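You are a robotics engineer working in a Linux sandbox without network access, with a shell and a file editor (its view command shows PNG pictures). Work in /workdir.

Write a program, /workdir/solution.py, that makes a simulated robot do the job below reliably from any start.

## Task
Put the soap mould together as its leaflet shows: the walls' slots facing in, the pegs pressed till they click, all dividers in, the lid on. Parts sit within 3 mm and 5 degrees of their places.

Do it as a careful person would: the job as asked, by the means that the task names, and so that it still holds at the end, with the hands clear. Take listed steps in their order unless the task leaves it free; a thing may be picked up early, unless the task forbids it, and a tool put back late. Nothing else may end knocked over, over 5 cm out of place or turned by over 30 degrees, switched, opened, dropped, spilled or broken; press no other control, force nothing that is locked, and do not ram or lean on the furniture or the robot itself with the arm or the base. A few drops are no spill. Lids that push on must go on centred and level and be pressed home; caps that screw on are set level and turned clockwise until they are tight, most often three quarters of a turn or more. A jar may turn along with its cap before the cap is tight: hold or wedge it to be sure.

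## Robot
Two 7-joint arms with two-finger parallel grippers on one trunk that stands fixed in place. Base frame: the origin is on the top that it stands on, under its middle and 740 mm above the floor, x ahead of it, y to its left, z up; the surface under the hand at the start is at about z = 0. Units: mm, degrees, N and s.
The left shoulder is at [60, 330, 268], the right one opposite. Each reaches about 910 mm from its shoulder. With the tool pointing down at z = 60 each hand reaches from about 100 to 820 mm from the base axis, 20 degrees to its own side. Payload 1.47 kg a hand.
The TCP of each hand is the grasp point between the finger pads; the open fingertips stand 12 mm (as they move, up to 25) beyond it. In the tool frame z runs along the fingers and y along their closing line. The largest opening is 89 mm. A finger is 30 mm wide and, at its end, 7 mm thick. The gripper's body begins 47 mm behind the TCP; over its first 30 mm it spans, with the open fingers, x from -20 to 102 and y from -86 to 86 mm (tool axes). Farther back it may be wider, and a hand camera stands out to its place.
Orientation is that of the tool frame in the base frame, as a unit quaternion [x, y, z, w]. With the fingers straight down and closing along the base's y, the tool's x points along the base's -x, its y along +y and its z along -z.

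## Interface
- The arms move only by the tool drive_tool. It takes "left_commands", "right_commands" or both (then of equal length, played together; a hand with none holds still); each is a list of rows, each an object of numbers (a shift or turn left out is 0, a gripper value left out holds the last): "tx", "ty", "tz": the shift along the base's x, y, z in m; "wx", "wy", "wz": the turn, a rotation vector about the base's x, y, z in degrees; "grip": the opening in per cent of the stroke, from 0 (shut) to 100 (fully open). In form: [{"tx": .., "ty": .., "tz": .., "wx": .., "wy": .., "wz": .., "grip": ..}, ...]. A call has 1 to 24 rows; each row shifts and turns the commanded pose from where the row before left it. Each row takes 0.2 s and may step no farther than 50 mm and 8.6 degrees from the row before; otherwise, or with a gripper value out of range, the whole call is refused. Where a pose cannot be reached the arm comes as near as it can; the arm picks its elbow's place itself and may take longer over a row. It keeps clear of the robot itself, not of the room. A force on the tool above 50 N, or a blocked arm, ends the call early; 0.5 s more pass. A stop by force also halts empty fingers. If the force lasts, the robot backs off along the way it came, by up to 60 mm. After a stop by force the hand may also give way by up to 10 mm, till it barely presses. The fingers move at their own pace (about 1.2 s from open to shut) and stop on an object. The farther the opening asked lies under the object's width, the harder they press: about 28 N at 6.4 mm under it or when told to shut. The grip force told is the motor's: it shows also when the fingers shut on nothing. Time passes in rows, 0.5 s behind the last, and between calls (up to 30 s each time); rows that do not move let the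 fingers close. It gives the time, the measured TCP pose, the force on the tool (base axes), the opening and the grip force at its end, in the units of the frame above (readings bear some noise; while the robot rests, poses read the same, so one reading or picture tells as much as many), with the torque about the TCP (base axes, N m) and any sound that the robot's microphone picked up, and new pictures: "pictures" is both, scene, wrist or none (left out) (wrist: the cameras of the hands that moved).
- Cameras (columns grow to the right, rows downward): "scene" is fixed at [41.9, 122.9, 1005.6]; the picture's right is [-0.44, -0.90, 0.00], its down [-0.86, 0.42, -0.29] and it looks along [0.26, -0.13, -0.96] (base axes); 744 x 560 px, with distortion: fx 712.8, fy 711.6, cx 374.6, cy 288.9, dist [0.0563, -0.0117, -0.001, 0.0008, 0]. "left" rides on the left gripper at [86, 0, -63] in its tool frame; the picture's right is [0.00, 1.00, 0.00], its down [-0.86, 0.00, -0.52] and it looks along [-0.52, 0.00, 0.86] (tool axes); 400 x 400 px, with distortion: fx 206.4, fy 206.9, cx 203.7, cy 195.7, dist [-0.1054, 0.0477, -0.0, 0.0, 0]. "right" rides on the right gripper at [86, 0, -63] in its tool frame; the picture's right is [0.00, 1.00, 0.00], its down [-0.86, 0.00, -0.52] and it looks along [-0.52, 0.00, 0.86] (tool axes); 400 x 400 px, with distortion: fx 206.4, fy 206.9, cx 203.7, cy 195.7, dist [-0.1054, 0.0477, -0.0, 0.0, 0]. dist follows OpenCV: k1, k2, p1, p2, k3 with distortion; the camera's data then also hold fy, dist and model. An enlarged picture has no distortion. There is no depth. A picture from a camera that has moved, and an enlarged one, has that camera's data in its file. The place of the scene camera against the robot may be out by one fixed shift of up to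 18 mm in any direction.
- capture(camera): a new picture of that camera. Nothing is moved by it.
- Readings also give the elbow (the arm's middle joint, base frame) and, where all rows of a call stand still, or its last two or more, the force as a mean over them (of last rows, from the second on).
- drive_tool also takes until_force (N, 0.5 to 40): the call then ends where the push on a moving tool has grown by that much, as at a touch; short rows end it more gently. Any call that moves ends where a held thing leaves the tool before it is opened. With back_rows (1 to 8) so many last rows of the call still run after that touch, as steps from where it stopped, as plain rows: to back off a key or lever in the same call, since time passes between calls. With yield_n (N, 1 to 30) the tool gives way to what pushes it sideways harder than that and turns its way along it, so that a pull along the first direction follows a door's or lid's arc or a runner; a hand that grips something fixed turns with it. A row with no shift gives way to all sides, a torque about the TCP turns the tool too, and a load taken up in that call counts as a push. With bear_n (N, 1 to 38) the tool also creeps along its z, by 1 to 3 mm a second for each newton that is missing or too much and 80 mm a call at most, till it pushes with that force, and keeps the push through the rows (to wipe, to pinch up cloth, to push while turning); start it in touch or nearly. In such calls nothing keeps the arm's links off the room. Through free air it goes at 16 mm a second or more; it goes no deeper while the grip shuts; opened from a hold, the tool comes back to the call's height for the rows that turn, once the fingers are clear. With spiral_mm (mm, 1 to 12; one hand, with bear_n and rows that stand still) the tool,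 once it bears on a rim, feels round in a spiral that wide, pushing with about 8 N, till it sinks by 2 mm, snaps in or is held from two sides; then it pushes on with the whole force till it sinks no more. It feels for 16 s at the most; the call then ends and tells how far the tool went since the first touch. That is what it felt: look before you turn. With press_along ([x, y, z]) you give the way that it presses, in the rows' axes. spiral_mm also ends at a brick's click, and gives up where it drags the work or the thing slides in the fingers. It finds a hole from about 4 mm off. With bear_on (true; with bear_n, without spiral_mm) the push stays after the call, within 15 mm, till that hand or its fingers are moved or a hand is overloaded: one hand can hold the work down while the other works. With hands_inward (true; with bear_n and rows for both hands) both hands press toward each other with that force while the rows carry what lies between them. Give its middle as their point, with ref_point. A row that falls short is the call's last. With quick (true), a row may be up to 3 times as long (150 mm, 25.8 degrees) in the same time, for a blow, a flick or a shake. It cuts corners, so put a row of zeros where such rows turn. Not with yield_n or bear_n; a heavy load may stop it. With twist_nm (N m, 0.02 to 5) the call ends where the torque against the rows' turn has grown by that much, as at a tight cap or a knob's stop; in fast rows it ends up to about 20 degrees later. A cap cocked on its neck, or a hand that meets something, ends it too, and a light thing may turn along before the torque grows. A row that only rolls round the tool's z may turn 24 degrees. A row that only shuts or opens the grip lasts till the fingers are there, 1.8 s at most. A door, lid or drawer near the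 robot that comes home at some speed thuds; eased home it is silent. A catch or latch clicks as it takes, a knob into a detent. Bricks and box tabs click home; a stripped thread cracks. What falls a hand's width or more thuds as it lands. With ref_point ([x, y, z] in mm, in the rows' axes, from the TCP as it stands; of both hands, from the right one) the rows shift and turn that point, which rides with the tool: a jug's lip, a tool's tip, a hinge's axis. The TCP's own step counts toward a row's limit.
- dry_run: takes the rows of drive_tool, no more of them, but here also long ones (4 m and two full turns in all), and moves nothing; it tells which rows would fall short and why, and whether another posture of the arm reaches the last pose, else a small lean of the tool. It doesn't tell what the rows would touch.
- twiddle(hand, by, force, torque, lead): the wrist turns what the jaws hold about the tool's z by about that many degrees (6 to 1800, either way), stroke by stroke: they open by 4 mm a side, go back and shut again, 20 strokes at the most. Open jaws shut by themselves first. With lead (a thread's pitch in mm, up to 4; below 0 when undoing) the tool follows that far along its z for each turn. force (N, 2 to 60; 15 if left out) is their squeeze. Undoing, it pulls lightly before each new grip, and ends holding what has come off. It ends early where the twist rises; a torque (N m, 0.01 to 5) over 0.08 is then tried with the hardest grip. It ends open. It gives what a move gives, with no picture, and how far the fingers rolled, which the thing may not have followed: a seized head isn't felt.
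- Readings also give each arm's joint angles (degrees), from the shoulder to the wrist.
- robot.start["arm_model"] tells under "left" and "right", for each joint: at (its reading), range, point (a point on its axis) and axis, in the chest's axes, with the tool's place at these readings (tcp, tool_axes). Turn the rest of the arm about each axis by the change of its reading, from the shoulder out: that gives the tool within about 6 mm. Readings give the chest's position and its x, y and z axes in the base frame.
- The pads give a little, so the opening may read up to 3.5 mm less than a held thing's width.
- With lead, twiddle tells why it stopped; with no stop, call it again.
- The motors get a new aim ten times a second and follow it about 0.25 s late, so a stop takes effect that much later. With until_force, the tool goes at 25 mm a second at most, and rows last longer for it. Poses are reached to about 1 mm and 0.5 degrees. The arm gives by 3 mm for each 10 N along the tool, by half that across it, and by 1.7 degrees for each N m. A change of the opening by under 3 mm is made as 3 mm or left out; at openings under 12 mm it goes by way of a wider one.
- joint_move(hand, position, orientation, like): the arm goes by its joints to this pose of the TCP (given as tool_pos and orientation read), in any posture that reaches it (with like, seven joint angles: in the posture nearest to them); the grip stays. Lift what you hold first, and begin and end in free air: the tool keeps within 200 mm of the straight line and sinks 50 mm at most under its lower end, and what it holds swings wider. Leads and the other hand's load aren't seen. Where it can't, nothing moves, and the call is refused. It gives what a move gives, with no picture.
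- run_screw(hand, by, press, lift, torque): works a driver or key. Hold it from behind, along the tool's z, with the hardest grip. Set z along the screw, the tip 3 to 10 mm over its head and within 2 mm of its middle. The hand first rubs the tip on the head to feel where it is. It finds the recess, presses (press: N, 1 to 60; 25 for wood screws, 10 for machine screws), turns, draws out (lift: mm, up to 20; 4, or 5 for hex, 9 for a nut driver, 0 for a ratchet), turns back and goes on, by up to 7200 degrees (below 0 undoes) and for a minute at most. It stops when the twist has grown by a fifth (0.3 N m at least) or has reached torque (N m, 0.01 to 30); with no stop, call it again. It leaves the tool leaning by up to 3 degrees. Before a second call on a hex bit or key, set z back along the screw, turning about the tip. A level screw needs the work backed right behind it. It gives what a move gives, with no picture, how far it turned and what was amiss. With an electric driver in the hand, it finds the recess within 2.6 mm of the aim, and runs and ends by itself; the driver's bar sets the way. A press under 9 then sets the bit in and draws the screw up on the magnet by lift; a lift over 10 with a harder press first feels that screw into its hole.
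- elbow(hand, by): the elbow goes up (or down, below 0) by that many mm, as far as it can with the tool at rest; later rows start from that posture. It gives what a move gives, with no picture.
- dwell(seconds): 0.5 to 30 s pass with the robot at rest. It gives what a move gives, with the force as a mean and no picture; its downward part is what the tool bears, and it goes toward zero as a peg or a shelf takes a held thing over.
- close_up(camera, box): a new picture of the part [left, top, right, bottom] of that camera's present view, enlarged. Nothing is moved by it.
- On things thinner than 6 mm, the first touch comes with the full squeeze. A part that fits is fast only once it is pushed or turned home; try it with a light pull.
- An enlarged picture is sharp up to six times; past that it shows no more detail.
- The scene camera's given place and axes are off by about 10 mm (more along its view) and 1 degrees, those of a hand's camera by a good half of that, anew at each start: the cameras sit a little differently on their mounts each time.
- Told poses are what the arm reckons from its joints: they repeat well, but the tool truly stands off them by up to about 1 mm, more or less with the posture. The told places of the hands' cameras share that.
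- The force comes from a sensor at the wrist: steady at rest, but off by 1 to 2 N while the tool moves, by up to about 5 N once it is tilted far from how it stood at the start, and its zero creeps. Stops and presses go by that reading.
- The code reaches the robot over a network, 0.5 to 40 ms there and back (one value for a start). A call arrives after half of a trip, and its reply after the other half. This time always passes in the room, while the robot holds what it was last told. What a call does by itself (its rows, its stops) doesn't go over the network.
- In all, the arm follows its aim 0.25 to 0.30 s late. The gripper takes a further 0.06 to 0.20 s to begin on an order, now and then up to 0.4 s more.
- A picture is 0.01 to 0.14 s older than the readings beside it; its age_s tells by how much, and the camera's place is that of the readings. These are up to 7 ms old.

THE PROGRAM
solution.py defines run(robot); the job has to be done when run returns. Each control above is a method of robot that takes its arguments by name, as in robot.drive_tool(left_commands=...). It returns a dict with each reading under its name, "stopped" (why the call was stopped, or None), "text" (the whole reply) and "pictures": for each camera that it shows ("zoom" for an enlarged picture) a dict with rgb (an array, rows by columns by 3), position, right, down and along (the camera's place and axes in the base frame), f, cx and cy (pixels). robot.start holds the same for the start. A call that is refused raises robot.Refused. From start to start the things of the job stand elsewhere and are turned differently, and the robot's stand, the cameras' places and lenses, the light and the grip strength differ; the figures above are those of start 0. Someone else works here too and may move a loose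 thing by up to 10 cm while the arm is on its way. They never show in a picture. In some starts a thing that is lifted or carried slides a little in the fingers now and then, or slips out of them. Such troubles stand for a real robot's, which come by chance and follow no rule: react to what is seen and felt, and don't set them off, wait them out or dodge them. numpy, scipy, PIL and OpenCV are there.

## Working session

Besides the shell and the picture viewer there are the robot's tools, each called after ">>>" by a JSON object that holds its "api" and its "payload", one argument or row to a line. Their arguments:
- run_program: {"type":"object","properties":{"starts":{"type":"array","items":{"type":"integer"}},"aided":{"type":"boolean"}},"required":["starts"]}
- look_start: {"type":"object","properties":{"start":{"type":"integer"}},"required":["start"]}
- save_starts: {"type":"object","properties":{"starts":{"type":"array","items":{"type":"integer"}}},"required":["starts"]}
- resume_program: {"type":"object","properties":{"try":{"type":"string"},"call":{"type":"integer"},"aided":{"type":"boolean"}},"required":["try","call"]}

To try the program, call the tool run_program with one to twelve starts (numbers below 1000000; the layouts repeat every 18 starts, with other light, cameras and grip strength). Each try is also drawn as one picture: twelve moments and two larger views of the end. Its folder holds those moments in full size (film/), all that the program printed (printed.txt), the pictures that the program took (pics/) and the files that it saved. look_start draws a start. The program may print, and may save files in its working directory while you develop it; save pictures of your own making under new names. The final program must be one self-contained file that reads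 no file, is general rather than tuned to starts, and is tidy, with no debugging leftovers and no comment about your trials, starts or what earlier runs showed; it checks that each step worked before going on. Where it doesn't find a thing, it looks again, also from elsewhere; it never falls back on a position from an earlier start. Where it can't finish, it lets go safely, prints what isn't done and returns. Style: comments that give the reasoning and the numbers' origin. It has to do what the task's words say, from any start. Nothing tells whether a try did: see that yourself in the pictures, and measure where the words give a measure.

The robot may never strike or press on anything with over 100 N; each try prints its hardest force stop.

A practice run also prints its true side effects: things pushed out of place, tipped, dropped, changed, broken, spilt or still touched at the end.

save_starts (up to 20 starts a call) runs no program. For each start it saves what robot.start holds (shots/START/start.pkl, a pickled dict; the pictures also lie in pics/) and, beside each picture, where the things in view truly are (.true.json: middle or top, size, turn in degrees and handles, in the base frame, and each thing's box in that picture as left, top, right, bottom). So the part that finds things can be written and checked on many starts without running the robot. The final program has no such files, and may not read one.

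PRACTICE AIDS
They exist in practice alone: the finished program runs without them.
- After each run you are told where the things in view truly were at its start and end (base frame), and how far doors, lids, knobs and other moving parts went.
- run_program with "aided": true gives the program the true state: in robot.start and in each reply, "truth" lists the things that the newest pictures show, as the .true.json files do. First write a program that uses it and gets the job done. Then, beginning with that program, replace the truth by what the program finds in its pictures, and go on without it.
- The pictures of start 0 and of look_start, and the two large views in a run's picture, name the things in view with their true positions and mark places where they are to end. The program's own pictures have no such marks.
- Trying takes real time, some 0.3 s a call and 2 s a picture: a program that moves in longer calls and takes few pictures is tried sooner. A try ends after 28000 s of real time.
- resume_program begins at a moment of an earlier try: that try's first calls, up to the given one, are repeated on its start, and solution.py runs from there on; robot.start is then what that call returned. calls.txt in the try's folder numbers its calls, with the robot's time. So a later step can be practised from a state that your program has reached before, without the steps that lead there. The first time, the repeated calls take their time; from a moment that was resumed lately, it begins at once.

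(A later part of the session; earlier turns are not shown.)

>>> {"api": "run_program", "payload": {
  "starts": [1,4,9,13,14,23,35,27,54,58],
  "aided": true
}}

```text
start 1: the program ran to its end; ended at 734 s after 832 calls; force stops 0; side effects: none; picture: runs/019_start1/film.png
truly, at the start (base frame, mm): soap mould base middle [350.0, 124.0, 12.0], turned 176.0 degrees; pale side wall middle [264.0, 399.0, 32.0], turned -91.0 degrees; pale side wall middle [314.0, 398.0, 32.0], turned -91.0 degrees; long divider middle [362.0, 397.0, 25.0], turned -91.0 degrees; short divider middle [403.0, 396.0, 25.0], turned -91.0 degrees; short divider middle [445.0, 395.0, 25.0], turned -91.0 degrees; short divider middle [487.0, 394.0, 25.0], turned -91.0 degrees; dark end wall middle [258.0, -150.0, 32.0], turned -90.0 degrees; dark end wall middle [330.0, -150.0, 32.0], turned -90.0 degrees; mould lid middle [457.0, -180.0, 26.0], turned -90.0 degrees; red locking peg middle [168.0, -286.0, 8.0], turned -94.0 degrees; red locking peg middle [291.0, -268.0, 38.0], turned -90.0 degrees; red locking peg middle [336.0, -321.0, 8.0], turned -111.0 degrees; red locking peg middle [425.0, -341.0, 8.0], turned -131.0 degrees; mould parts board middle [375.0, -180.0, 18.0], turned -90.0 degrees; soap mould leaflet middle [637.0, 106.0, 133.0], turned -90.0 degrees
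truly, at the end (base frame, mm): soap mould base middle [350.0, 124.0, 12.0], turned 176.0 degrees; pale side wall middle [346.0, 66.0, 39.0], turned -4.0 degrees; pale side wall middle [354.0, 182.0, 39.0], turned 176.0 degrees; long divider middle [350.0, 124.0, 40.0], turned -4.0 degrees; short divider middle [350.0, 124.0, 40.0], turned 86.0 degrees; short divider middle [306.0, 127.0, 40.0], turned -94.0 degrees; short divider middle [394.0, 121.0, 40.0], turned -94.0 degrees; dark end wall middle [457.0, 117.0, 39.0], turned 86.0 degrees; dark end wall middle [242.0, 131.0, 39.0], turned -94.0 degrees; mould lid middle [350.0, 124.0, 73.0], turned 176.0 degrees; red locking peg middle [233.0, 106.0, 29.0], turned 161.0 degrees; divider rack middle [374.0, 397.0, 10.0], turned -91.0 degrees
truly, parts that move: pink tart box lid turns from 90 (shut) to 0 (open) degrees: 0 at the start, 0 to 0 on the way, 0 at the end
peg: the arm cannot reach it that way
real 1636 cpu 102 MB 339

start 4: the program ran to its end; ended at 693 s after 795 calls; force stops 0; side effects: none; picture: runs/019_start4/film.png
truly, at the start (base frame, mm): soap mould base middle [319.0, 13.0, 12.0], turned 2.0 degrees; pale side wall middle [246.0, 260.0, 32.0], turned -85.0 degrees; pale side wall middle [296.0, 264.0, 32.0], turned -85.0 degrees; long divider middle [344.0, 268.0, 25.0], turned -85.0 degrees; short divider middle [386.0, 271.0, 25.0], turned -85.0 degrees; short divider middle [428.0, 274.0, 25.0], turned -85.0 degrees; short divider middle [469.0, 278.0, 25.0], turned -85.0 degrees; dark end wall middle [288.0, -291.0, 32.0], turned 172.0 degrees; dark end wall middle [337.0, -167.0, 29.0], turned 65.0 degrees; mould lid middle [513.0, -388.0,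 25.0], turned 38.0 degrees; red locking peg middle [210.0, -446.0, 8.0], turned -107.0 degrees; red locking peg middle [269.0, -409.0, 38.0], turned -91.0 degrees; red locking peg middle [306.0, -459.0, 8.0], turned -96.0 degrees; red locking peg middle [267.0, -347.0, 17.0], turned -8.0 degrees; divider rack middle [356.0, 269.0, 10.0], turned -85.0 degrees; mould parts board middle [355.0, -322.0, 18.0], turned -91.0 degrees
truly, at the end (base frame, mm): soap mould base middle [319.0, 13.0, 12.0], turned 2.0 degrees; pale side wall middle [316.0, 71.0, 39.0], turned -178.0 degrees; pale side wall middle [321.0, -45.0, 39.0], turned 2.0 degrees; long divider middle [318.0, 13.0, 40.0], turned 2.0 degrees; short divider middle [318.0, 13.0, 40.0], turned -88.0 degrees; short divider middle [362.0, 15.0, 40.0], turned -88.0 degrees; short divider middle [274.0, 11.0, 40.0], turned -88.0 degrees; dark end wall middle [211.0, 8.0, 39.0], turned -88.0 degrees; dark end wall middle [426.0, 17.0, 39.0], turned 92.0 degrees; mould lid middle [318.0, 14.0, 73.0], turned 3.0 degrees; red locking peg middle [205.0, -17.0, 29.0], turned 82.0 degrees; red locking peg middle [203.0, 34.0, 29.0], turned 175.0 degrees; mould parts board middle [355.0, -322.0, 18.0], turned -91.0 degrees
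real 1620 cpu 94 MB 331

start 9: the program ran to its end; ended at 754 s after 845 calls; force stops 0; side effects: mould lid is still touched; picture: runs/019_start9/film.png
truly, at the start (base frame, mm): soap mould base middle [332.0, 11.0, 12.0], turned 161.0 degrees; pale side wall middle [238.0, 283.0, 32.0], turned -71.0 degrees; pale side wall middle [286.0, 300.0, 32.0], turned -71.0 degrees; long divider middle [331.0, 316.0, 25.0], turned -71.0 degrees; short divider middle [370.0, 330.0, 25.0], turned -71.0 degrees; short divider middle [410.0, 344.0, 25.0], turned -71.0 degrees; short divider middle [450.0, 358.0, 25.0], turned -71.0 degrees; dark end wall middle [251.0, -253.0, 32.0], turned -91.0 degrees; dark end wall middle [323.0, -254.0, 32.0], turned -91.0 degrees; mould lid middle [499.0, -352.0, 26.0], turned 123.0 degrees; red locking peg middle [165.0, -379.0, 8.0], turned 45.0 degrees; red locking peg middle [272.0, -417.0, 8.0], turned -56.0 degrees; red locking peg middle [314.0, -454.0, 8.0], turned -95.0 degrees; red locking peg middle [462.0, -197.0, 17.0], turned -78.0 degrees; mould parts board middle [367.0, -285.0, 18.0], turned -91.0 degrees; soap mould leaflet middle [630.0, 0.0, 133.0], turned -90.0 degrees
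truly, at the end (base frame, mm): soap mould base middle [332.0, 12.0, 12.0], turned 161.0 degrees; pale side wall middle [351.0, 67.0, 39.0], turned 161.0 degrees; pale side wall middle [313.0, -44.0, 39.0], turned -19.0 degrees; long divider middle [332.0, 11.0, 40.0], turned -19.0 degrees; short divider middle [290.0, 26.0, 40.0], turned -109.0 degrees; short divider middle [332.0, 11.0, 40.0], turned -109.0 degrees; short divider middle [373.0, -4.0, 40.0], turned -108.0 degrees; dark end wall middle [434.0, -23.0, 39.0], turned 71.0 degrees; dark end wall middle [230.0, 46.0, 39.0], turned -109.0 degrees; mould lid middle [334.0, 11.0, 106.0], turned 161.0 degrees; red locking peg middle [215.0, 24.0, 29.0], turned -126.0 degrees; red locking peg middle [232.0, 73.0, 29.0], turned 116.0 degrees; red locking peg middle [433.0, -50.0, 29.0], turned 54.0 degrees; soap mould leaflet middle [630.0, 0.0, 133.0], turned -90.0 degrees; divider rack middle [342.0, 320.0, 10.0], turned -71.0 degrees; mould parts board middle [368.0, -285.0, 18.0], turned -91.0 degrees
lid: the mould is not where it was
lid: the mould is not where it was
lid: the mould is not where it was
lid: there is no free place on the table
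lid: there is no free place on the table
lid: there is no free place on the table
lid: there is no free place on the table
lid: there is no free place on the table
lid: there is no free place on the table
Not done, still to go in: 1 x lid
letting go: there is no free place on the table
letting go: there is no free place on the table
letting go: there is no free place on the table
real 1716 cpu 101 MB 324

start 13: the program ran to its end; ended at 661 s after 780 calls; force stops 0; side effects: none; picture: runs/019_start13/film.png
truly, at the start (base frame, mm): soap mould base middle [309.0, 36.0, 12.0], turned -165.0 degrees; pale side wall middle [254.0, 285.0, 32.0], turned -86.0 degrees; pale side wall middle [304.0, 288.0, 32.0], turned -86.0 degrees; long divider middle [352.0, 291.0, 25.0], turned -86.0 degrees; short divider middle [394.0, 294.0, 25.0], turned -86.0 degrees; short divider middle [436.0, 297.0, 25.0], turned -86.0 degrees; short divider middle [478.0, 299.0, 25.0], turned -86.0 degrees; dark end wall middle [258.0, -250.0, 32.0], turned -90.0 degrees; dark end wall middle [330.0, -250.0, 32.0], turned -90.0 degrees; mould lid middle [457.0, -280.0, 26.0], turned -90.0 degrees; red locking peg middle [205.0, -382.0, 8.0], turned 97.0 degrees; red locking peg middle [291.0, -368.0, 38.0], turned -90.0 degrees; red locking peg middle [308.0, -459.0, 8.0], turned -129.0 degrees; red locking peg middle [430.0, -420.0, 8.0], turned 47.0 degrees; soap mould leaflet middle [633.0, 117.0, 133.0], turned -91.0 degrees; divider rack middle [364.0, 292.0, 10.0], turned -86.0 degrees
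truly, at the end (base frame, mm): soap mould base middle [308.0, 36.0, 12.0], turned -165.0 degrees; pale side wall middle [292.0, 93.0, 39.0], turned -165.0 degrees; pale side wall middle [324.0, -19.0, 39.0], turned 15.0 degrees; long divider middle [308.0, 37.0, 40.0], turned 15.0 degrees; short divider middle [266.0, 26.0, 40.0], turned 106.0 degrees; short divider middle [308.0, 37.0, 40.0], turned -74.0 degrees; short divider middle [350.0, 49.0, 40.0], turned 106.0 degrees; dark end wall middle [412.0, 65.0, 39.0], turned 105.0 degrees; dark end wall middle [205.0, 9.0, 39.0], turned -75.0 degrees; mould lid middle [308.0, 37.0, 73.0], turned -164.0 degrees; red locking peg middle [204.0, -19.0, 29.0], turned -174.0 degrees; red locking peg middle [413.0, 92.0, 29.0], turned -44.0 degrees; red locking peg middle [426.0, 41.0, 29.0], turned 7.0 degrees; red locking peg middle [191.0, 32.0, 29.0], turned -84.0 degrees; mould parts board middle [375.0, -280.0, 18.0], turned -90.0 degrees; divider rack middle [363.0, 292.0, 10.0], turned -86.0 degrees
real 1582 cpu 75 MB 328

start 14: the program ran to its end; ended at 1160 s after 1134 calls; force stops 0; side effects: none; picture: runs/019_start14/film.png
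truly, at the start (base frame, mm): soap mould base middle [271.0, 41.0, 12.0], turned 2.0 degrees; pale side wall middle [159.0, 311.0, 6.0], turned -89.0 degrees; pale side wall middle [257.0, 320.0, 32.0], turned -89.0 degrees; long divider middle [305.0, 321.0, 25.0], turned -89.0 degrees; short divider middle [347.0, 321.0, 25.0], turned -89.0 degrees; short divider middle [389.0, 322.0, 25.0], turned -89.0 degrees; short divider middle [431.0, 323.0, 25.0], turned -89.0 degrees; dark end wall middle [208.0, -200.0, 32.0], turned -90.0 degrees; dark end wall middle [280.0, -200.0, 32.0], turned -90.0 degrees; mould lid middle [464.0, -312.0, 26.0], turned 179.0 degrees; red locking peg middle [200.0, -318.0, 38.0], turned -90.0 degrees; red locking peg middle [458.0, -207.0, 17.0], turned -92.0 degrees; red locking peg middle [236.0, -386.0, 8.0], turned 74.0 degrees; red locking peg middle [194.0, -356.0, 8.0], turned -76.0 degrees; mould parts board middle [325.0, -230.0, 18.0], turned -90.0 degrees; soap mould leaflet middle [580.0, 50.0, 133.0], turned -90.0 degrees
truly, at the end (base frame, mm): soap mould base middle [271.0, 41.0, 12.0], turned 2.0 degrees; pale side wall middle [269.0, 99.0, 39.0], turned -178.0 degrees; pale side wall middle [274.0, -17.0, 39.0], turned 2.0 degrees; long divider middle [272.0, 40.0, 40.0], turned -178.0 degrees; short divider middle [228.0, 39.0, 40.0], turned -87.0 degrees; short divider middle [272.0, 40.0, 40.0], turned -88.0 degrees; short divider middle [316.0, 42.0, 40.0], turned -88.0 degrees; dark end wall middle [379.0, 45.0, 39.0], turned 93.0 degrees; dark end wall middle [164.0, 36.0, 39.0], turned -87.0 degrees; mould lid middle [272.0, 42.0, 73.0], turned -177.0 degrees; red locking peg middle [157.0, 10.0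, 29.0], turned -108.0 degrees; red locking peg middle [385.0, 72.0, 29.0], turned -77.0 degrees; red locking peg middle [155.0, 62.0, 29.0], turned 101.0 degrees; red locking peg middle [387.0, 20.0, 29.0], turned -117.0 degrees; divider rack middle [318.0, 321.0, 10.0], turned -89.0 degrees
side wall: the left arm cannot get there: it found no way there; nothing moved
side wall: the left arm cannot get there: it found no way there; nothing moved
side wall: the left arm cannot get there: it found no way there; nothing moved
side wall: it does not sit in the fingers as it should
side wall: it does not sit in the fingers as it should
side wall: it does not sit in the fingers as it should
real 2388 cpu 297 MB 347

start 23: the program ran to its end; ended at 1066 s after 1109 calls; force stops 0; side effects: none; picture: runs/019_start23/film.png
truly, at the start (base frame, mm): soap mould base middle [316.0, -6.0, 12.0], turned 25.0 degrees; pale side wall middle [250.0, 271.0, 32.0], turned -72.0 degrees; pale side wall middle [309.0, 324.0, 32.0], turned -72.0 degrees; long divider middle [343.0, 301.0, 25.0], turned -72.0 degrees; short divider middle [383.0, 314.0, 25.0], turned -72.0 degrees; short divider middle [423.0, 327.0, 25.0], turned -72.0 degrees; short divider middle [463.0, 340.0, 25.0], turned -72.0 degrees; dark end wall middle [258.0, -250.0, 32.0], turned -90.0 degrees; dark end wall middle [329.0, -236.0, 32.0], turned -90.0 degrees; mould lid middle [513.0, -387.0, 26.0], turned -119.0 degrees; red locking peg middle [174.0, -396.0, 8.0], turned -153.0 degrees; red locking peg middle [294.0, -410.0, 8.0], turned -103.0 degrees; red locking peg middle [318.0, -342.0, 17.0], turned -146.0 degrees; red locking peg middle [341.0, -425.0, 8.0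], turned -121.0 degrees; divider rack middle [355.0, 305.0, 10.0], turned -72.0 degrees; mould parts board middle [375.0, -280.0, 18.0], turned -90.0 degrees
truly, at the end (base frame, mm): soap mould base middle [316.0, -6.0, 12.0], turned 25.0 degrees; pale side wall middle [291.0, 47.0, 39.0], turned -155.0 degrees; pale side wall middle [341.0, -58.0, 39.0], turned 25.0 degrees; long divider middle [316.0, -5.0, 40.0], turned 25.0 degrees; short divider middle [356.0, 13.0, 40.0], turned -65.0 degrees; short divider middle [316.0, -5.0, 40.0], turned -65.0 degrees; short divider middle [276.0, -24.0, 40.0], turned 115.0 degrees; dark end wall middle [413.0, 40.0, 39.0], turned 115.0 degrees; dark end wall middle [218.0, -51.0, 39.0], turned -65.0 degrees; mould lid middle [316.0, -5.0, 73.0], turned -155.0 degrees; red locking peg middle [200.0, -31.0, 29.0], turned 115.0 degrees; red locking peg middle [222.0, -78.0, 29.0], turned 155.0 degrees; divider rack middle [355.0, 305.0, 10.0], turned -72.0 degrees; mould parts board middle [375.0, -280.0, 18.0], turned -90.0 degrees
peg: the right arm cannot get there: it found no way there; nothing moved
peg: the right arm cannot get there: it found no way there; nothing moved
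peg: the right arm cannot get there: it found no way there; nothing moved
peg: the right arm cannot get there: it found no way there; nothing moved
peg: the arm cannot reach it that way
real 2206 cpu 232 MB 359

start 35: the program ran to its end; ended at 913 s after 925 calls; force stops 0; side effects: none; picture: runs/019_start35/film.png
truly, at the start (base frame, mm): soap mould base middle [301.0, 59.0, 12.0], turned -95.0 degrees; pale side wall middle [175.0, 396.0, 23.0], turned -86.0 degrees; pale side wall middle [260.0, 335.0, 32.0], turned -90.0 degrees; long divider middle [308.0, 335.0, 25.0], turned -90.0 degrees; short divider middle [350.0, 335.0, 25.0], turned -90.0 degrees; short divider middle [392.0, 335.0, 25.0], turned -90.0 degrees; short divider middle [434.0, 335.0, 25.0], turned -90.0 degrees; dark end wall middle [208.0, -200.0, 32.0], turned -90.0 degrees; dark end wall middle [347.0, -140.0, 32.0], turned 14.0 degrees; mould lid middle [463.0, -312.0, 26.0], turned 20.0 degrees; red locking peg middle [200.0, -318.0, 38.0], turned -90.0 degrees; red locking peg middle [256.0, -269.0, 17.0], turned -80.0 degrees; red locking peg middle [252.0, -352.0, 11.0], turned -109.0 degrees; red locking peg middle [173.0, -384.0, 8.0], turned 61.0 degrees; soap mould leaflet middle [580.0, 50.0, 133.0], turned -90.0 degrees; mould parts board middle [325.0, -230.0, 18.0], turned -90.0 degrees
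truly, at the end (base frame, mm): soap mould base middle [301.0, 59.0, 12.0], turned -95.0 degrees; pale side wall middle [243.0, 65.0, 39.0], turned -95.0 degrees; pale side wall middle [359.0, 55.0, 39.0], turned 85.0 degrees; long divider middle [301.0, 60.0, 40.0], turned 85.0 degrees; short divider middle [304.0, 103.0, 40.0], turned -5.0 degrees; short divider middle [301.0, 60.0, 40.0], turned -5.0 degrees; short divider middle [297.0, 16.0, 40.0], turned -5.0 degrees; dark end wall middle [310.0, 167.0, 39.0], turned 175.0 degrees; dark end wall middle [292.0, -47.0, 39.0], turned -5.0 degrees; mould lid middle [301.0, 60.0, 73.0], turned 85.0 degrees; red locking peg middle [265.0, -53.0, 30.0], turned 7.0 degrees; red locking peg middle [284.0, 176.0, 30.0], turned 93.0 degrees; red locking peg middle [317.0, -58.0, 29.0], turned 20.0 degrees; red locking peg middle [336.0, 172.0, 29.0], turned 13.0 degrees; divider rack middle [320.0, 335.0, 10.0], turned -90.0 degrees
side wall: the left arm cannot get there: it found no way there; nothing moved
side wall: the left arm cannot get there: it found no way there; nothing moved
real 1900 cpu 208 MB 344

start 27: the program ran to its end; ended at 745 s after 857 calls; force stops 0; side effects: none; picture: runs/019_start27/film.png
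truly, at the start (base frame, mm): soap mould base middle [332.0, 11.0, 12.0], turned 161.0 degrees; pale side wall middle [238.0, 283.0, 32.0], turned -71.0 degrees; pale side wall middle [286.0, 300.0, 32.0], turned -71.0 degrees; long divider middle [331.0, 316.0, 25.0], turned -71.0 degrees; short divider middle [370.0, 330.0, 25.0], turned -71.0 degrees; short divider middle [410.0, 344.0, 25.0], turned -71.0 degrees; short divider middle [450.0, 358.0, 25.0], turned -71.0 degrees; dark end wall middle [251.0, -253.0, 32.0], turned -91.0 degrees; dark end wall middle [323.0, -254.0, 32.0], turned -91.0 degrees; mould lid middle [499.0, -352.0, 26.0], turned 123.0 degrees; red locking peg middle [165.0, -379.0, 8.0], turned 45.0 degrees; red locking peg middle [272.0, -417.0, 8.0], turned -56.0 degrees; red locking peg middle [314.0, -454.0, 8.0], turned -95.0 degrees; red locking peg middle [462.0, -197.0, 17.0], turned -78.0 degrees; mould parts board middle [367.0, -285.0, 18.0], turned -91.0 degrees; divider rack middle [342.0, 320.0, 10.0], turned -71.0 degrees
truly, at the end (base frame, mm): soap mould base middle [332.0, 11.0, 12.0], turned 161.0 degrees; pale side wall middle [351.0, 66.0, 39.0], turned 161.0 degrees; pale side wall middle [313.0, -44.0, 39.0], turned -19.0 degrees; long divider middle [332.0, 11.0, 40.0], turned -19.0 degrees; short divider middle [290.0, 25.0, 40.0], turned -109.0 degrees; short divider middle [332.0, 10.0, 40.0], turned -109.0 degrees; short divider middle [374.0, -4.0, 40.0], turned -109.0 degrees; dark end wall middle [434.0, -24.0, 39.0], turned 71.0 degrees; dark end wall middle [230.0, 46.0, 39.0], turned -109.0 degrees; mould lid middle [332.0, 11.0, 73.0], turned 161.0 degrees; red locking peg middle [215.0,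 24.0, 29.0], turned 61.0 degrees; red locking peg middle [231.0, 73.0, 29.0], turned 119.0 degrees; red locking peg middle [432.0, -50.0, 29.0], turned -177.0 degrees; red locking peg middle [449.0, -1.0, 29.0], turned -124.0 degrees; divider rack middle [342.0, 320.0, 10.0], turned -71.0 degrees; mould parts board middle [367.0, -285.0, 18.0], turned -91.0 degrees
short divider: the left arm stopped on its way: stopped (left hand): the held thing left the tool; the commanded pose is now the measured one
real 1667 cpu 98 MB 329

start 54: the program ran to its end; ended at 789 s after 857 calls; force stops 0; side effects: none; picture: runs/019_start54/film.png
truly, at the start (base frame, mm): soap mould base middle [334.0, 4.0, 12.0], turned 161.0 degrees; pale side wall middle [207.0, 277.0, 12.0], turned -77.0 degrees; pale side wall middle [313.0, 300.0, 32.0], turned -93.0 degrees; long divider middle [361.0, 297.0, 25.0], turned -93.0 degrees; short divider middle [402.0, 295.0, 25.0], turned -93.0 degrees; short divider middle [444.0, 293.0, 25.0], turned -93.0 degrees; short divider middle [486.0, 291.0, 25.0], turned -93.0 degrees; dark end wall middle [258.0, -250.0, 32.0], turned -90.0 degrees; dark end wall middle [330.0, -250.0, 32.0], turned -90.0 degrees; mould lid middle [457.0, -280.0, 26.0], turned -90.0 degrees; red locking peg middle [193.0, -392.0, 8.0], turned -52.0 degrees; red locking peg middle [291.0, -368.0, 38.0], turned -90.0 degrees; red locking peg middle [332.0, -368.0, 38.0], turned -90.0 degrees; red locking peg middle [293.0, -405.0, 8.0], turned -102.0 degrees; divider rack middle [373.0, 297.0, 10.0], turned -93.0 degrees; soap mould leaflet middle [635.0, 45.0, 133.0], turned -89.0 degrees
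truly, at the end (base frame, mm): soap mould base middle [334.0, 4.0, 12.0], turned 160.0 degrees; pale side wall middle [353.0, 59.0, 39.0], turned 160.0 degrees; pale side wall middle [314.0, -51.0, 39.0], turned -19.0 degrees; long divider middle [333.0, 4.0, 40.0], turned 160.0 degrees; short divider middle [291.0, 19.0, 40.0], turned 70.0 degrees; short divider middle [333.0, 5.0, 40.0], turned -110.0 degrees; short divider middle [374.0, -10.0, 40.0], turned -110.0 degrees; dark end wall middle [435.0, -32.0, 39.0], turned 70.0 degrees; dark end wall middle [232.0, 40.0, 39.0], turned -110.0 degrees; mould lid middle [333.0, 4.0, 73.0], turned 160.0 degrees; red locking peg middle [433.0, -59.0, 29.0], turned -111.0 degrees; red locking peg middle [451.0, -10.0, 29.0], turned -100.0 degrees; red locking peg middle [217.0, 18.0, 29.0], turned 110.0 degrees; red locking peg middle [234.0, 67.0, 30.0], turned 133.0 degrees; mould parts board middle [375.0, -280.0, 18.0], turned -90.0 degrees; divider rack middle [371.0, 296.0, 10.0], turned -93.0 degrees
side wall: the left hand did not get through: stopped in row 5 (left hand): the held thing left the tool; the commanded pose is now the measured one
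real 1760 cpu 116 MB 342

start 58: the program ran to its end; ended at 682 s after 787 calls; force stops 2, the hardest at 50 N; side effects: none; picture: runs/019_start58/film.png
truly, at the start (base frame, mm): soap mould base middle [319.0, 13.0, 12.0], turned 2.0 degrees; pale side wall middle [246.0, 260.0, 32.0], turned -85.0 degrees; pale side wall middle [296.0, 264.0, 32.0], turned -85.0 degrees; long divider middle [344.0, 268.0, 25.0], turned -85.0 degrees; short divider middle [386.0, 271.0, 25.0], turned -85.0 degrees; short divider middle [427.0, 274.0, 25.0], turned -85.0 degrees; short divider middle [469.0, 278.0, 25.0], turned -85.0 degrees; dark end wall middle [288.0, -291.0, 32.0], turned 172.0 degrees; dark end wall middle [337.0, -167.0, 29.0], turned 65.0 degrees; mould lid middle [513.0, -388.0, 25.0], turned 38.0 degrees; red locking peg middle [210.0, -446.0, 8.0], turned -107.0 degrees; red locking peg middle [269.0, -409.0, 38.0], turned -91.0 degrees; red locking peg middle [306.0, -459.0, 8.0], turned -96.0 degrees; red locking peg middle [267.0, -347.0, 17.0], turned -8.0 degrees; soap mould leaflet middle [627.0, -25.0, 133.0], turned -92.0 degrees; divider rack middle [356.0, 269.0, 10.0], turned -85.0 degrees
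truly, at the end (base frame, mm): soap mould base middle [319.0, 13.0, 12.0], turned 2.0 degrees; pale side wall middle [316.0, 71.0, 39.0], turned -178.0 degrees; pale side wall middle [320.0, -45.0, 39.0], turned 2.0 degrees; long divider middle [318.0, 13.0, 40.0], turned 2.0 degrees; short divider middle [362.0, 15.0, 40.0], turned -88.0 degrees; short divider middle [318.0, 13.0, 40.0], turned -88.0 degrees; short divider middle [274.0, 11.0, 40.0], turned -88.0 degrees; dark end wall middle [211.0, 9.0, 39.0], turned -88.0 degrees; dark end wall middle [426.0, 17.0, 39.0], turned 92.0 degrees; mould lid middle [318.0, 13.0, 73.0], turned 2.0 degrees; red locking peg middle [205.0, -17.0, 29.0], turned 90.0 degrees; red locking peg middle [203.0, 35.0, 29.0], turned 174.0 degrees; mould parts board middle [355.0, -321.0, 18.0], turned -92.0 degrees
real 1602 cpu 92 MB 316
```

```bash
cd /workdir; tail -n 45 runs/019_start9/log.txt | cut -c1-170; for r in runs/01[89]_*; do echo -n "$r: "; awk '/s lid$/{f=1} f&&/  mould/{printf "%s(%s) ",$4,$5}' $r/log.txt; echo; done
```

```text
#715 665s   grip 4.1 4 [ 0.2  0.  -0.2] 25.7
#718 667s   load 0.82 0.87 0.82 0.87 97 [-0.03 -0.85  0.13] [-0.08 -0.11  0.17]
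#725 670s   load 0.8 0.89 0.8 0.89 141 [-0.71  0.38  0.79] [ 0.2  -0.14 -0.04]
#725 670s   mould 0.7 1824 [ 0.08 -0.06  0.1 ] [ 0.16 -0.11  0.  ]
#732 672s   load 0.82 0.78 0.82 0.78 72 [ 0.07 -0.55 -0.16] [-0.06 -0.11  0.26]
#732 672s   mould 0.68 1751 [-0.04 -0.18  0.24] [ 0.22 -0.08 -0.  ]
#734 679s   lower -5.12 [ 0.1  0.1 -0.5] []
#734 679s     step [366.3 -23.5  62.8] [ 0.1  0.1 -0.5] []
#735 679s     step [366.4 -23.6  62.1] [ 0.5 -0.5  2.5] []
#736 680s     step [366.6 -23.9  62. ] [-1.5  2.3 11.1] []
#737 681s   home -1.12 False
#743 684s   mould 0.69 1920 [-0.41  0.06  0.03] [ 0.38 -0.06 -0.04]
#743 684s   check 0.93 148 0.33 0.26
#743 684s lid
#754 692s   inspect 0.62 [ 499.46 -350.6    25.47] [ 0.54 -0.08 -0.02] 0.7
#754 692s   plan 0.7
#754 692s   pick right lean 1 30.0 [ 0.    0.   42.99]
#759 695s   hover 0.7 [-0.3   0.28 -0.5 ] [ 0.12 -0.24  0.01]
#763 700s   down [ 0.61  0.15 -0.36] [0.18 0.11 0.01] False
#767 700s   hover 0.69 [-1.08  1.32  0.06] [ 0.03 -0.34  0.13]
#768 702s   grip 16.0 16 [-0.9  0.5  1.7] 28.3
#774 705s   load 0.67 0.5 0.67 0.5 241 [ 0.42 -0.4  -0.27] [ 0.19  0.44 -0.15]
#786 708s   load 0.69 0.46 0.69 0.46 188 [0.51 0.36 0.47] [-0.06 -0.05 -0.08]
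#786 708s   mould 0.0 0 [0. 0. 0.] [0. 0. 0.]
#786 708s TROUBLE the mould is not where it was
#797 716s   load 0.58 0.52 0.58 0.52 662 [ 1.59  0.07 -0.31] [ 0.44 -0.19  0.09]
#805 722s find mould 0.72 [332.11  11.5   12.61] -18.69
#816 732s   load 0.69 0.5 0.69 0.5 191 [-1.59 -0.09  0.05] [-0.39  0.13  0.06]
#816 732s   mould 0.0 0 [0. 0. 0.] [0. 0. 0.]
#816 732s TROUBLE the mould is not where it was
#826 737s   load 0.57 0.51 0.57 0.51 655 [ 1.01 -0.15 -0.03] [ 0.3  -0.12 -0.06]
#834 744s find mould 0.72 [332.15  11.49  12.86] -18.69
#845 753s   load 0.68 0.5 0.68 0.5 188 [-0.96  0.05 -0.2 ] [-0.44  0.17  0.04]
#845 753s   mould 0.0 0 [0. 0. 0.] [0. 0. 0.]
#845 753s TROUBLE the mould is not where it was
#845 753s TROUBLE there is no free place on the table
#845 753s TROUBLE there is no free place on the table
#845 753s TROUBLE there is no free place on the table
#845 753s TROUBLE there is no free place on the table
#845 753s TROUBLE there is no free place on the table
#845 753s TROUBLE there is no free place on the table
#845 753s TROUBLE there is no free place on the table
#845 753s TROUBLE there is no free place on the table
#845 753s TROUBLE there is no free place on the table
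#845 753s DONE 12
runs/018_start1: 
runs/018_start10: 0.63(241) 0.65(267) 0.7(396) 
runs/018_start12: 0.51(97) 0.5(111) 0.68(438) 
runs/018_start13: 0.47(109) 0.48(118) 0.65(445) 
runs/018_start15: 0.53(231) 0.47(180) 0.64(444) 
runs/018_start2: 0.47(113) 0.56(117) 0.6(382) 
runs/018_start6: 0.51(102) 0.49(111) 0.63(439) 
runs/018_start7: 0.61(228) 0.54(131) 0.69(394) 
runs/018_start8: 0.58(210) 0.5(135) 0.61(443) 
runs/018_start9: 
runs/019_start1: 0.49(81) 0.44(72) 0.65(429) 
runs/019_start13: 0.46(114) 0.44(124) 0.64(427) 
runs/019_start14: 0.62(208) 0.47(128) 0.65(439) 
runs/019_start23: 0.54(251) 0.53(262) 0.65(518) 0.54(1620) 
runs/019_start27: 0.57(166) 0.57(128) 0.67(440) 
runs/019_start35: 0.57(101) 0.59(94) 0.69(444) 
runs/019_start4: 0.51(188) 0.46(122) 0.62(448) 
runs/019_start54: 0.62(226) 0.47(144) 0.68(449) 
runs/019_start58: 0.4(120) 0.42(133) 0.65(440) 
runs/019_start9: 0.0(0) 0.0(0) 0.0(0) 
```

```bash
cd /workdir && dev/lg 019_start14 400 180 | head -50; echo; dev/lg 019_start23 400 180 | grep -B3 -A1 TROUBLE; echo; dev/lg 019_start1 400 180 | grep -B3 -A1 TROUBLE; grep -n "force on the tool\|above 50\|50 N" runs/019_start58/replies.txt | grep -v "until_force" | cut -c1-60
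```

```text
#8 6s find mould 0.8 [270.33  45.01  15.49] -178.29
#16 32s calib left [-5.22 -3.29  2.64] [ 0.08  0.98 -0.72] [271.97  41.85] -177.45 0.19
#25 55s calib right [ 2.28 -1.68  0.85] [ 0.41 -0.26 -0.05] [271.99  40.73] -177.58 0.11
#59 75s survey 24 82 leaflet0.55(579,49,133) rack0.52(318,322,10) board0.61(326,-230,17) side0.77(158,311,7) lid0.70(465,-313,26) end0.69(210,-200,32) end0.67(282,-201,33) side0.64
#59 75s side wall
#68 110s   inspect 0.67 [257.37 320.46  31.45] [0.33 0.48 0.18] 0.2
#68 110s   pick left lean 0 26.0 [ 0.    0.   44.92]
#74 114s TROUBLE the left arm cannot get there: it found no way there; nothing moved
#114 135s survey 30 21 leaflet0.58(556,50,130) rack0.57(317,322,9) board0.65(326,-231,17) side0.78(159,311,6) end0.69(281,-201,32) side0.70(257,320,32) lid0.69(465,-313,26) end0.73
#136 170s hunt [(0.78, array([158.87, 311.33,   5.83]), 90), (0.68, array([258.7 , 320.23,  31.87]), 3)]
#136 170s side wall
#144 208s   inspect 0.67 [257.21 320.62  31.75] [-1.48  0.39 -0.12] 0.6
#144 208s   pick left lean 1 26.0 [ 0.    0.   44.92]
#152 215s TROUBLE the left arm cannot get there: it found no way there; nothing moved
#186 234s survey 24 22 leaflet0.56(579,49,133) rack0.53(318,322,10) board0.59(326,-231,18) side0.78(158,312,7) lid0.70(465,-313,26) end0.66(281,-201,32) side0.65(257,320,32) end0.6
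#199 263s hunt [(0.78, array([158.25, 311.51,   6.86]), 84), (0.69, array([258.49, 320.43,  32.2 ]), 2)]
#199 263s side wall
#207 297s   inspect 0.76 [257.12 320.46  31.58] [-1.38  0.03 -0.62] 0.2
#207 297s   pick left lean 15 26.0 [ 6.45  0.   44.07]
#249 323s   check 0.76 162 0.5 0.89
#249 323s side wall
#257 332s   inspect 0.79 [159.33 310.83   5.93] [ 1.08 -0.67 -0.92] 90.1
#257 332s   slide left [166.36 226.65  34.95] [-0.25  0.24 -0.94] [  1.11 -79.99   0.  ]
#266 342s   bear [166.6 226.6  39.6] [-0.6  1.4  3.7]
#267 345s   slid [168.7 146.1  39.5] [0.8 1.  6.5] []
#268 346s side wall
#276 351s   inspect 0.76 [161.98 231.99   5.89] [ 1.62 -0.15  0.05] 90.4
#276 351s   pick left lean 0 60.0 [66.   19.19 23.  ]
#280 355s TROUBLE the left arm cannot get there: it found no way there; nothing moved
#320 374s survey 30 22 leaflet0.57(555,50,130) rack0.58(318,322,9) board0.64(326,-231,17) side0.80(161,232,6) lid0.71(465,-313,26) end0.68(281,-201,32) end0.71(209,-201,32) long0.7
#320 374s side wall
#326 400s   inspect 0.79 [161.55 231.87   6.71] [0.42 0.35 0.93] 91.3
#326 400s   pick left lean 15 60.0 [38.63 22.55 23.  ]
#360 433s TROUBLE it does not sit in the fingers as it should
#371 451s TROUBLE it does not sit in the fingers as it should
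#380 463s TROUBLE it does not sit in the fingers as it should
#385 481s   laid [580.25 360.27  60.7 ] [ 0.25  0.29 -1.08] [-0.23 -0.   -0.08]
#422 501s survey 24 21 leaflet0.55(580,49,133) rack0.53(319,321,10) board0.60(326,-231,17) lid0.70(466,-313,26) side0.72(589,362,6) end0.68(282,-201,33) end0.68(210,-201,32) long0.
#444 532s hunt [(0.77, array([588.57, 361.29,   5.47]), 91)]
#444 532s side wall
#454 566s   inspect 0.75 [588.15 361.39   5.39] [-0.42  0.1  -0.09] 89.8
#454 566s   pick left lean 0 60.0 [ 0.   19.19 23.  ]
#514 621s   check 0.86 229 0.3 0.74
#514 621s end wall
#520 627s   inspect 0.76 [ 281.3  -200.41   32.09] [-0.48  0.32 -0.64] 0.2
#520 627s   pick right lean 0 26.0 [ 0.    0.   44.92]
#557 652s   check 0.83 255 0.83 1.29
#557 652s end wall
#565 657s   inspect 0.77 [ 209.15 -200.02   32.68] [-0.82  0.51  0.41] 0.3
#565 657s   pick right lean 0 26.0 [ 0.    0.   44.92]

#400 386s peg
#405 400s   inspect 0.83 [ 173.2  -395.58    8.77] [ 0.4  -0.08  0.84] 90.2
#405 400s   pick right lean 15 25.0 [  0.   -21.99  18.  ]
#413 412s TROUBLE the right arm cannot get there: it found no way there; nothing moved
#461 435s survey 36 15 leaflet0.58(603,0,130) rack0.61(353,305,11) board0.68(374,-279,17) lid0.65(513,-387,25) long0.87(342,302,25) short0.80(463,339,23) short0.90(383,319,19) shor
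--
#477 456s peg
#481 472s   inspect 0.83 [ 173.52 -395.69    8.55] [ 0.06 -0.58  0.74] 90.3
#481 472s   pick right lean 15 25.0 [  0.   -21.99  18.  ]
#489 484s TROUBLE the right arm cannot get there: it found no way there; nothing moved
#524 503s survey 24 15 leaflet0.56(627,0,133) rack0.54(354,306,9) board0.67(373,-280,17) lid0.65(513,-387,23) long0.81(343,302,26) short0.81(383,315,26) short0.83(423,327,26) short
--
#611 628s peg
#617 642s   inspect 0.84 [ 154.78 -156.48    8.16] [-5.65  3.52 -0.4 ] 90.1
#617 642s   pick right lean 0 30.0 [  0.   -18.99  18.  ]
#623 650s TROUBLE the right arm cannot get there: it found no way there; nothing moved
#671 674s survey 36 16 leaflet0.60(599,2,132) rack0.61(353,306,10) board0.68(374,-280,17) lid0.67(513,-387,26) long0.87(342,302,25) short0.89(383,316,25) short0.80(463,340,24) shor
#671 674s peg
#675 698s   inspect 0.78 [ 154.61 -156.08    8.14] [1.29 0.25 0.19] 90.2
#675 698s   pick right lean 0 30.0 [  0.   -18.99  18.  ]
#682 709s TROUBLE the right arm cannot get there: it found no way there; nothing moved
#717 730s survey 24 14 leaflet0.57(627,0,133) rack0.55(354,306,10) board0.68(374,-279,18) lid0.67(513,-386,25) long0.81(342,302,26) short0.84(422,327,26) short0.80(382,315,26) shor
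#717 730s peg
#721 752s   inspect 0.8 [ 154.57 -156.18    8.16] [ 0.73 -0.12 -0.62] 90.2
#721 752s   pick left lean 15 30.0 [  0.   -23.47  24.77]
#726 767s TROUBLE the arm cannot reach it that way
#772 787s survey 36 17 leaflet0.61(600,1,131) rack0.60(353,306,11) board0.68(375,-279,17) lid0.65(513,-387,26) long0.86(342,302,24) short0.90(382,320,18) short0.81(463,339,22) shor

#445 410s peg
#452 416s   inspect 0.8 [ 169.94 -287.61    7.53] [ 0.89 -0.91 -0.57] 90.0
#452 416s   pick right lean 30 63.0 [-11.   -17.77  24.5 ]
#457 426s TROUBLE the arm cannot reach it that way
#499 451s survey 30 23 leaflet0.56(631,102,132) rack0.58(375,397,10) board0.71(375,-180,18) lid0.71(458,-180,26) long0.76(362,397,27) short0.83(404,397,27) short0.88(446,396,28) sh
189:#395 drive_tool [] "time: 361.5\nleft_tool_pos: [379.8, 
190:#396 drive_tool [] "time: 363.0\nleft_tool_pos: [379.8, 
191:#397 drive_tool [] "time: 364.2\nleft_tool_pos: [379.9, 
192:#399 drive_tool [] "time: 366.1\nleft_tool_pos: [379.8, 
193:#400 joint_move [('hand', 'right')] 'time: 368.8\nleft_t
194:#401 joint_move [('hand', 'left')] 'time: 372.1\nleft_to
195:#402 drive_tool [] "time: 373.0\nleft_tool_pos: [329.8, 
196:#405 drive_tool [] "time: 374.0\nleft_tool_pos: [327.6, 
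198:#407 drive_tool [] "time: 377.6\nleft_tool_pos: [328.3, 
199:#408 drive_tool [] "time: 378.8\nleft_tool_pos: [328.2, 
200:#409 drive_tool [] "time: 380.5\nleft_tool_pos: [328.1, 
201:#410 joint_move [('hand', 'right')] 'time: 382.8\nleft_t
202:#411 joint_move [('hand', 'left')] 'time: 387.9\nleft_to
203:#418 drive_tool [] "time: 390.5\nleft_tool_pos: [202.8, 
204:#425 drive_tool [] "time: 391.9\nleft_tool_pos: [203.1, 
206:#427 drive_tool [] "time: 394.8\nleft_tool_pos: [203.5, 
207:#428 drive_tool [] "time: 395.5\nleft_tool_pos: [203.6, 
208:#429 drive_tool [] "time: 396.3\nleft_tool_pos: [203.3, 
209:#430 drive_tool [] "time: 397.0\nleft_tool_pos: [203.3, 
210:#431 drive_tool [] "time: 397.8\nleft_tool_pos: [203.2, 
211:#432 drive_tool [] "time: 398.5\nleft_tool_pos: [203.1, 
212:#433 drive_tool [] "time: 399.6\nleft_tool_pos: [203.3, 
213:#434 drive_tool [] "time: 400.6\nleft_tool_pos: [202.9, 
214:#435 drive_tool [] "time: 401.9\nleft_tool_pos: [202.9, 
215:#436 drive_tool [] "time: 402.7\nleft_tool_pos: [200.0, 
217:#438 drive_tool [] "time: 405.6\nleft_tool_pos: [200.9, 
218:#439 drive_tool [] "time: 406.4\nleft_tool_pos: [200.7, 
219:#440 drive_tool [] "time: 407.1\nleft_tool_pos: [200.2, 
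220:#441 drive_tool [] "time: 408.1\nleft_tool_pos: [200.3, 
221:#442 drive_tool [] "time: 408.8\nleft_tool_pos: [200.4, 
222:#443 drive_tool [] "time: 409.5\nleft_tool_pos: [200.4, 
223:#444 drive_tool [] "time: 410.3\nleft_tool_pos: [201.7, 
224:#445 drive_tool [] "time: 411.2\nleft_tool_pos: [201.5, 
225:#450 joint_move [('hand', 'left')] 'time: 415.0\nleft_to
226:#451 joint_move [('hand', 'right')] 'time: 416.8\nleft_t
227:#453 joint_move [('hand', 'right')] 'time: 419.0\nleft_t
228:#455 drive_tool [] "time: 425.3\nleft_tool_pos: [380.3, 
229:#456 joint_move [('hand', 'right')] 'time: 428.8\nleft_t
231:#459 drive_tool [] "time: 429.6\nleft_tool_pos: [380.3, 
234:#463 drive_tool [] "time: 434.1\nleft_tool_pos: [380.3, 
235:#464 drive_tool [] "time: 435.6\nleft_tool_pos: [380.3, 
236:#465 drive_tool [] "time: 436.8\nleft_tool_pos: [380.3, 
237:#467 joint_move [('hand', 'right')] 'time: 439.5\nleft_t
239:#469 drive_tool [] "time: 444.0\nleft_tool_pos: [380.3, 
240:#470 drive_tool [] "time: 445.3\nleft_tool_pos: [380.4, 
241:#471 joint_move [('hand', 'right')] 'time: 446.6\nleft_t
242:#473 joint_move [('hand', 'right')] 'time: 448.7\nleft_t
243:#475 drive_tool [] "time: 451.6\nleft_tool_pos: [380.3, 
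244:#476 joint_move [('hand', 'right')] 'time: 453.0\nleft_t
246:#479 drive_tool [] "time: 453.8\nleft_tool_pos: [380.3, 
249:#483 drive_tool [] "time: 458.3\nleft_tool_pos: [380.3, 
250:#484 drive_tool [] "time: 459.8\nleft_tool_pos: [380.3, 
251:#485 drive_tool [] "time: 461.0\nleft_tool_pos: [380.3, 
252:#487 drive_tool [] "time: 463.5\nleft_tool_pos: [379.9, 
253:#488 joint_move [('hand', 'right')] 'time: 466.7\nleft_t
254:#489 joint_move [('hand', 'left')] 'time: 470.0\nleft_to
255:#490 drive_tool [] "time: 470.9\nleft_tool_pos: [329.7, 
256:#493 drive_tool [] "time: 474.6\nleft_tool_pos: [327.7, 
258:#495 drive_tool [] "time: 478.1\nleft_tool_pos: [328.2, 
259:#496 drive_tool [] "time: 479.3\nleft_tool_pos: [327.9, 
260:#497 drive_tool [] "time: 481.0\nleft_tool_pos: [327.9, 
261:#498 joint_move [('hand', 'right')] 'time: 483.5\nleft_t
262:#499 joint_move [('hand', 'left')] 'time: 488.5\nleft_to
263:#506 drive_tool [] "time: 491.0\nleft_tool_pos: [204.4, 
264:#513 drive_tool [] "time: 492.4\nleft_tool_pos: [204.4, 
266:#515 drive_tool [] "time: 495.1\nleft_tool_pos: [204.7, 
267:#516 drive_tool [] "time: 495.9\nleft_tool_pos: [204.6, 
268:#517 drive_tool [] "time: 496.6\nleft_tool_pos: [204.5, 
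269:#518 drive_tool [] "time: 497.4\nleft_tool_pos: [204.5, 
270:#519 drive_tool [] "time: 498.1\nleft_tool_pos: [204.4, 
271:#520 drive_tool [] "time: 498.9\nleft_tool_pos: [204.6, 
272:#521 drive_tool [] "time: 499.6\nleft_tool_pos: [204.4, 
273:#522 drive_tool [] "time: 500.4\nleft_tool_pos: [204.4, 
274:#523 drive_tool [] "time: 501.1\nleft_tool_pos: [204.4, 
275:#524 drive_tool [] "time: 501.8\nleft_tool_pos: [204.5, 
276:#525 drive_tool [] "time: 503.0\nleft_tool_pos: [204.4, 
277:#526 drive_tool [] "time: 504.5\nleft_tool_pos: [204.0, 
278:#531 joint_move [('hand', 'left')] 'time: 507.5\nleft_to
279:#534 joint_move [('hand', 'left')] 'time: 510.7\nleft_to
280:#539 drive_tool [] "time: 512.3\nleft_tool_pos: [310.0, 
281:#540 joint_move [('hand', 'left')] 'time: 514.3\nleft_to
283:#544 drive_tool [] "time: 515.2\nleft_tool_pos: [344.1, 
286:#549 drive_tool [] "time: 519.7\nleft_tool_pos: [344.1, 
287:#550 drive_tool [] "time: 521.0\nleft_tool_pos: [343.6, 
288:#551 drive_tool [] "time: 522.2\nleft_tool_pos: [344.1, 
289:#554 joint_move [('hand', 'left')] 'time: 525.5\nleft_to
290:#564 drive_tool [] "time: 527.1\nleft_tool_pos: [318.8, 
291:#574 drive_tool [] "time: 528.5\nleft_tool_pos: [318.9, 
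293:#576 drive_tool [] "time: 534.0\nleft_tool_pos: [318.9, 
294:#577 drive_tool [] "time: 534.7\nleft_tool_pos: [319.0, 
295:#578 drive_tool [] "time: 535.5\nleft_tool_pos: [319.1, 
296:#579 drive_tool [] "time: 536.6\nleft_tool_pos: [319.2, 
297:#580 drive_tool [] "time: 538.1\nleft_tool_pos: [318.2, 
298:#585 joint_move [('hand', 'left')] 'time: 543.2\nleft_to
299:#587 joint_move [('hand', 'left')] 'time: 546.6\nleft_to
300:#589 joint_move [('hand', 'left')] 'time: 548.9\nleft_to
302:#593 drive_tool [] "time: 549.8\nleft_tool_pos: [472.0, 
305:#597 drive_tool [] "time: 554.2\nleft_tool_pos: [472.2, 
306:#598 drive_tool [] "time: 555.6\nleft_tool_pos: [471.7, 
307:#599 drive_tool [] "time: 556.7\nleft_tool_pos: [471.9, 
308:#601 joint_move [('hand', 'left')] 'time: 558.8\nleft_to
309:#608 drive_tool [] "time: 560.2\nleft_tool_pos: [275.2, 
310:#615 drive_tool [] "time: 561.4\nleft_tool_pos: [274.8, 
312:#617 drive_tool [] "time: 563.7\nleft_tool_pos: [274.6, 
313:#618 drive_tool [] "time: 564.4\nleft_tool_pos: [274.8, 
315:#620 drive_tool [] "time: 568.9\nleft_tool_pos: [274.6, 
316:#621 drive_tool [] "time: 569.7\nleft_tool_pos: [274.6, 
317:#622 drive_tool [] "time: 570.4\nleft_tool_pos: [274.3, 
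318:#623 drive_tool [] "time: 571.6\nleft_tool_pos: [274.4, 
319:#624 drive_tool [] "time: 573.1\nleft_tool_pos: [274.8, 
320:#629 joint_move [('hand', 'left')] 'time: 576.4\nleft_to
321:#631 joint_move [('hand', 'left')] 'time: 579.8\nleft_to
322:#633 joint_move [('hand', 'left')] 'time: 581.9\nleft_to
324:#637 drive_tool [] "time: 582.8\nleft_tool_pos: [429.9, 
327:#641 drive_tool [] "time: 587.3\nleft_tool_pos: [429.6, 
328:#642 drive_tool [] "time: 588.6\nleft_tool_pos: [430.5, 
329:#643 drive_tool [] "time: 589.8\nleft_tool_pos: [430.0, 
330:#645 joint_move [('hand', 'left')] 'time: 592.2\nleft_to
331:#652 drive_tool [] "time: 593.6\nleft_tool_pos: [319.0, 
332:#659 drive_tool [] "time: 595.5\nleft_tool_pos: [318.3, 
334:#661 drive_tool [] "time: 598.1\nleft_tool_pos: [318.4, 
335:#662 drive_tool [] "time: 598.8\nleft_tool_pos: [318.4, 
337:#664 drive_tool [] "time: 603.3\nleft_tool_pos: [318.2, 
338:#665 drive_tool [] "time: 604.0\nleft_tool_pos: [318.2, 
339:#666 drive_tool [] "time: 604.8\nleft_tool_pos: [318.3, 
340:#667 drive_tool [] "time: 605.5\nleft_tool_pos: [318.2, 
341:#668 drive_tool [] "time: 606.7\nleft_tool_pos: [318.2, 
342:#669 drive_tool [] "time: 608.2\nleft_tool_pos: [318.7, 
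343:#676 joint_move [('hand', 'left')] 'time: 611.4\nleft_to
344:#678 joint_move [('hand', 'left')] 'time: 614.7\nleft_to
345:#680 joint_move [('hand', 'left')] 'time: 616.9\nleft_to
347:#684 drive_tool [] "time: 617.7\nleft_tool_pos: [388.0, 
350:#688 drive_tool [] "time: 622.2\nleft_tool_pos: [388.4, 
351:#689 drive_tool [] "time: 623.5\nleft_tool_pos: [388.6, 
352:#690 drive_tool [] "time: 624.7\nleft_tool_pos: [388.6, 
353:#692 joint_move [('hand', 'left')] 'time: 626.9\nleft_to
354:#699 drive_tool [] "time: 629.1\nleft_tool_pos: [362.5, 
355:#706 drive_tool [] "time: 630.3\nleft_tool_pos: [362.2, 
357:#708 drive_tool [] "time: 632.7\nleft_tool_pos: [362.4, 
358:#709 drive_tool [] "time: 633.4\nleft_tool_pos: [362.4, 
360:#711 drive_tool [] "time: 637.9\nleft_tool_pos: [362.4, 
361:#712 drive_tool [] "time: 638.6\nleft_tool_pos: [362.4, 
362:#713 drive_tool [] "time: 639.4\nleft_tool_pos: [362.4, 
363:#714 drive_tool [] "time: 640.1\nleft_tool_pos: [362.5, 
364:#715 drive_tool [] "time: 640.9\nleft_tool_pos: [362.3, 
365:#716 drive_tool [] "time: 642.0\nleft_tool_pos: [362.2, 
366:#717 drive_tool [] "time: 643.6\nleft_tool_pos: [362.2, 
367:#722 joint_move [('hand', 'left')] 'time: 646.3\nleft_to
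368:#723 joint_move [('hand', 'right')] 'time: 648.2\nleft_t
369:#728 joint_move [('hand', 'right')] 'time: 650.7\nleft_t
370:#733 joint_move [('hand', 'right')] 'time: 652.8\nleft_t
372:#739 drive_tool [] "time: 653.8\nleft_tool_pos: [380.0, 
375:#746 drive_tool [] "time: 658.4\nleft_tool_pos: [380.0, 
376:#747 drive_tool [] "time: 659.9\nleft_tool_pos: [380.1, 
377:#748 drive_tool [] "time: 661.0\nleft_tool_pos: [380.1, 
378:#753 drive_tool [] "time: 663.1\nleft_tool_pos: [380.1, 
379:#754 joint_move [('hand', 'right')] 'time: 665.7\nleft_t
380:#755 drive_tool [] "time: 667.5\nleft_tool_pos: [380.0, 
381:#765 drive_tool [] "time: 669.1\nleft_tool_pos: [380.1, 
382:#775 drive_tool [] "time: 670.9\nleft_tool_pos: [380.1, 
384:#777 drive_tool [] "time: 673.3\nleft_tool_pos: [380.0, 
385:#778 drive_tool [] "time: 674.1\nleft_tool_pos: [380.0, 
386:#779 drive_tool [] "time: 674.8\nleft_tool_pos: [380.0, 
387:#780 drive_tool [] "time: 675.6\nleft_tool_pos: [380.1, 
388:#781 drive_tool [] "time: 676.5\nleft_tool_pos: [380.1, 
389:#782 drive_tool [] "time: 678.1\nleft_tool_pos: [380.1, 
390:#787 joint_move [('hand', 'right')] 'time: 681.7\nleft_t
```

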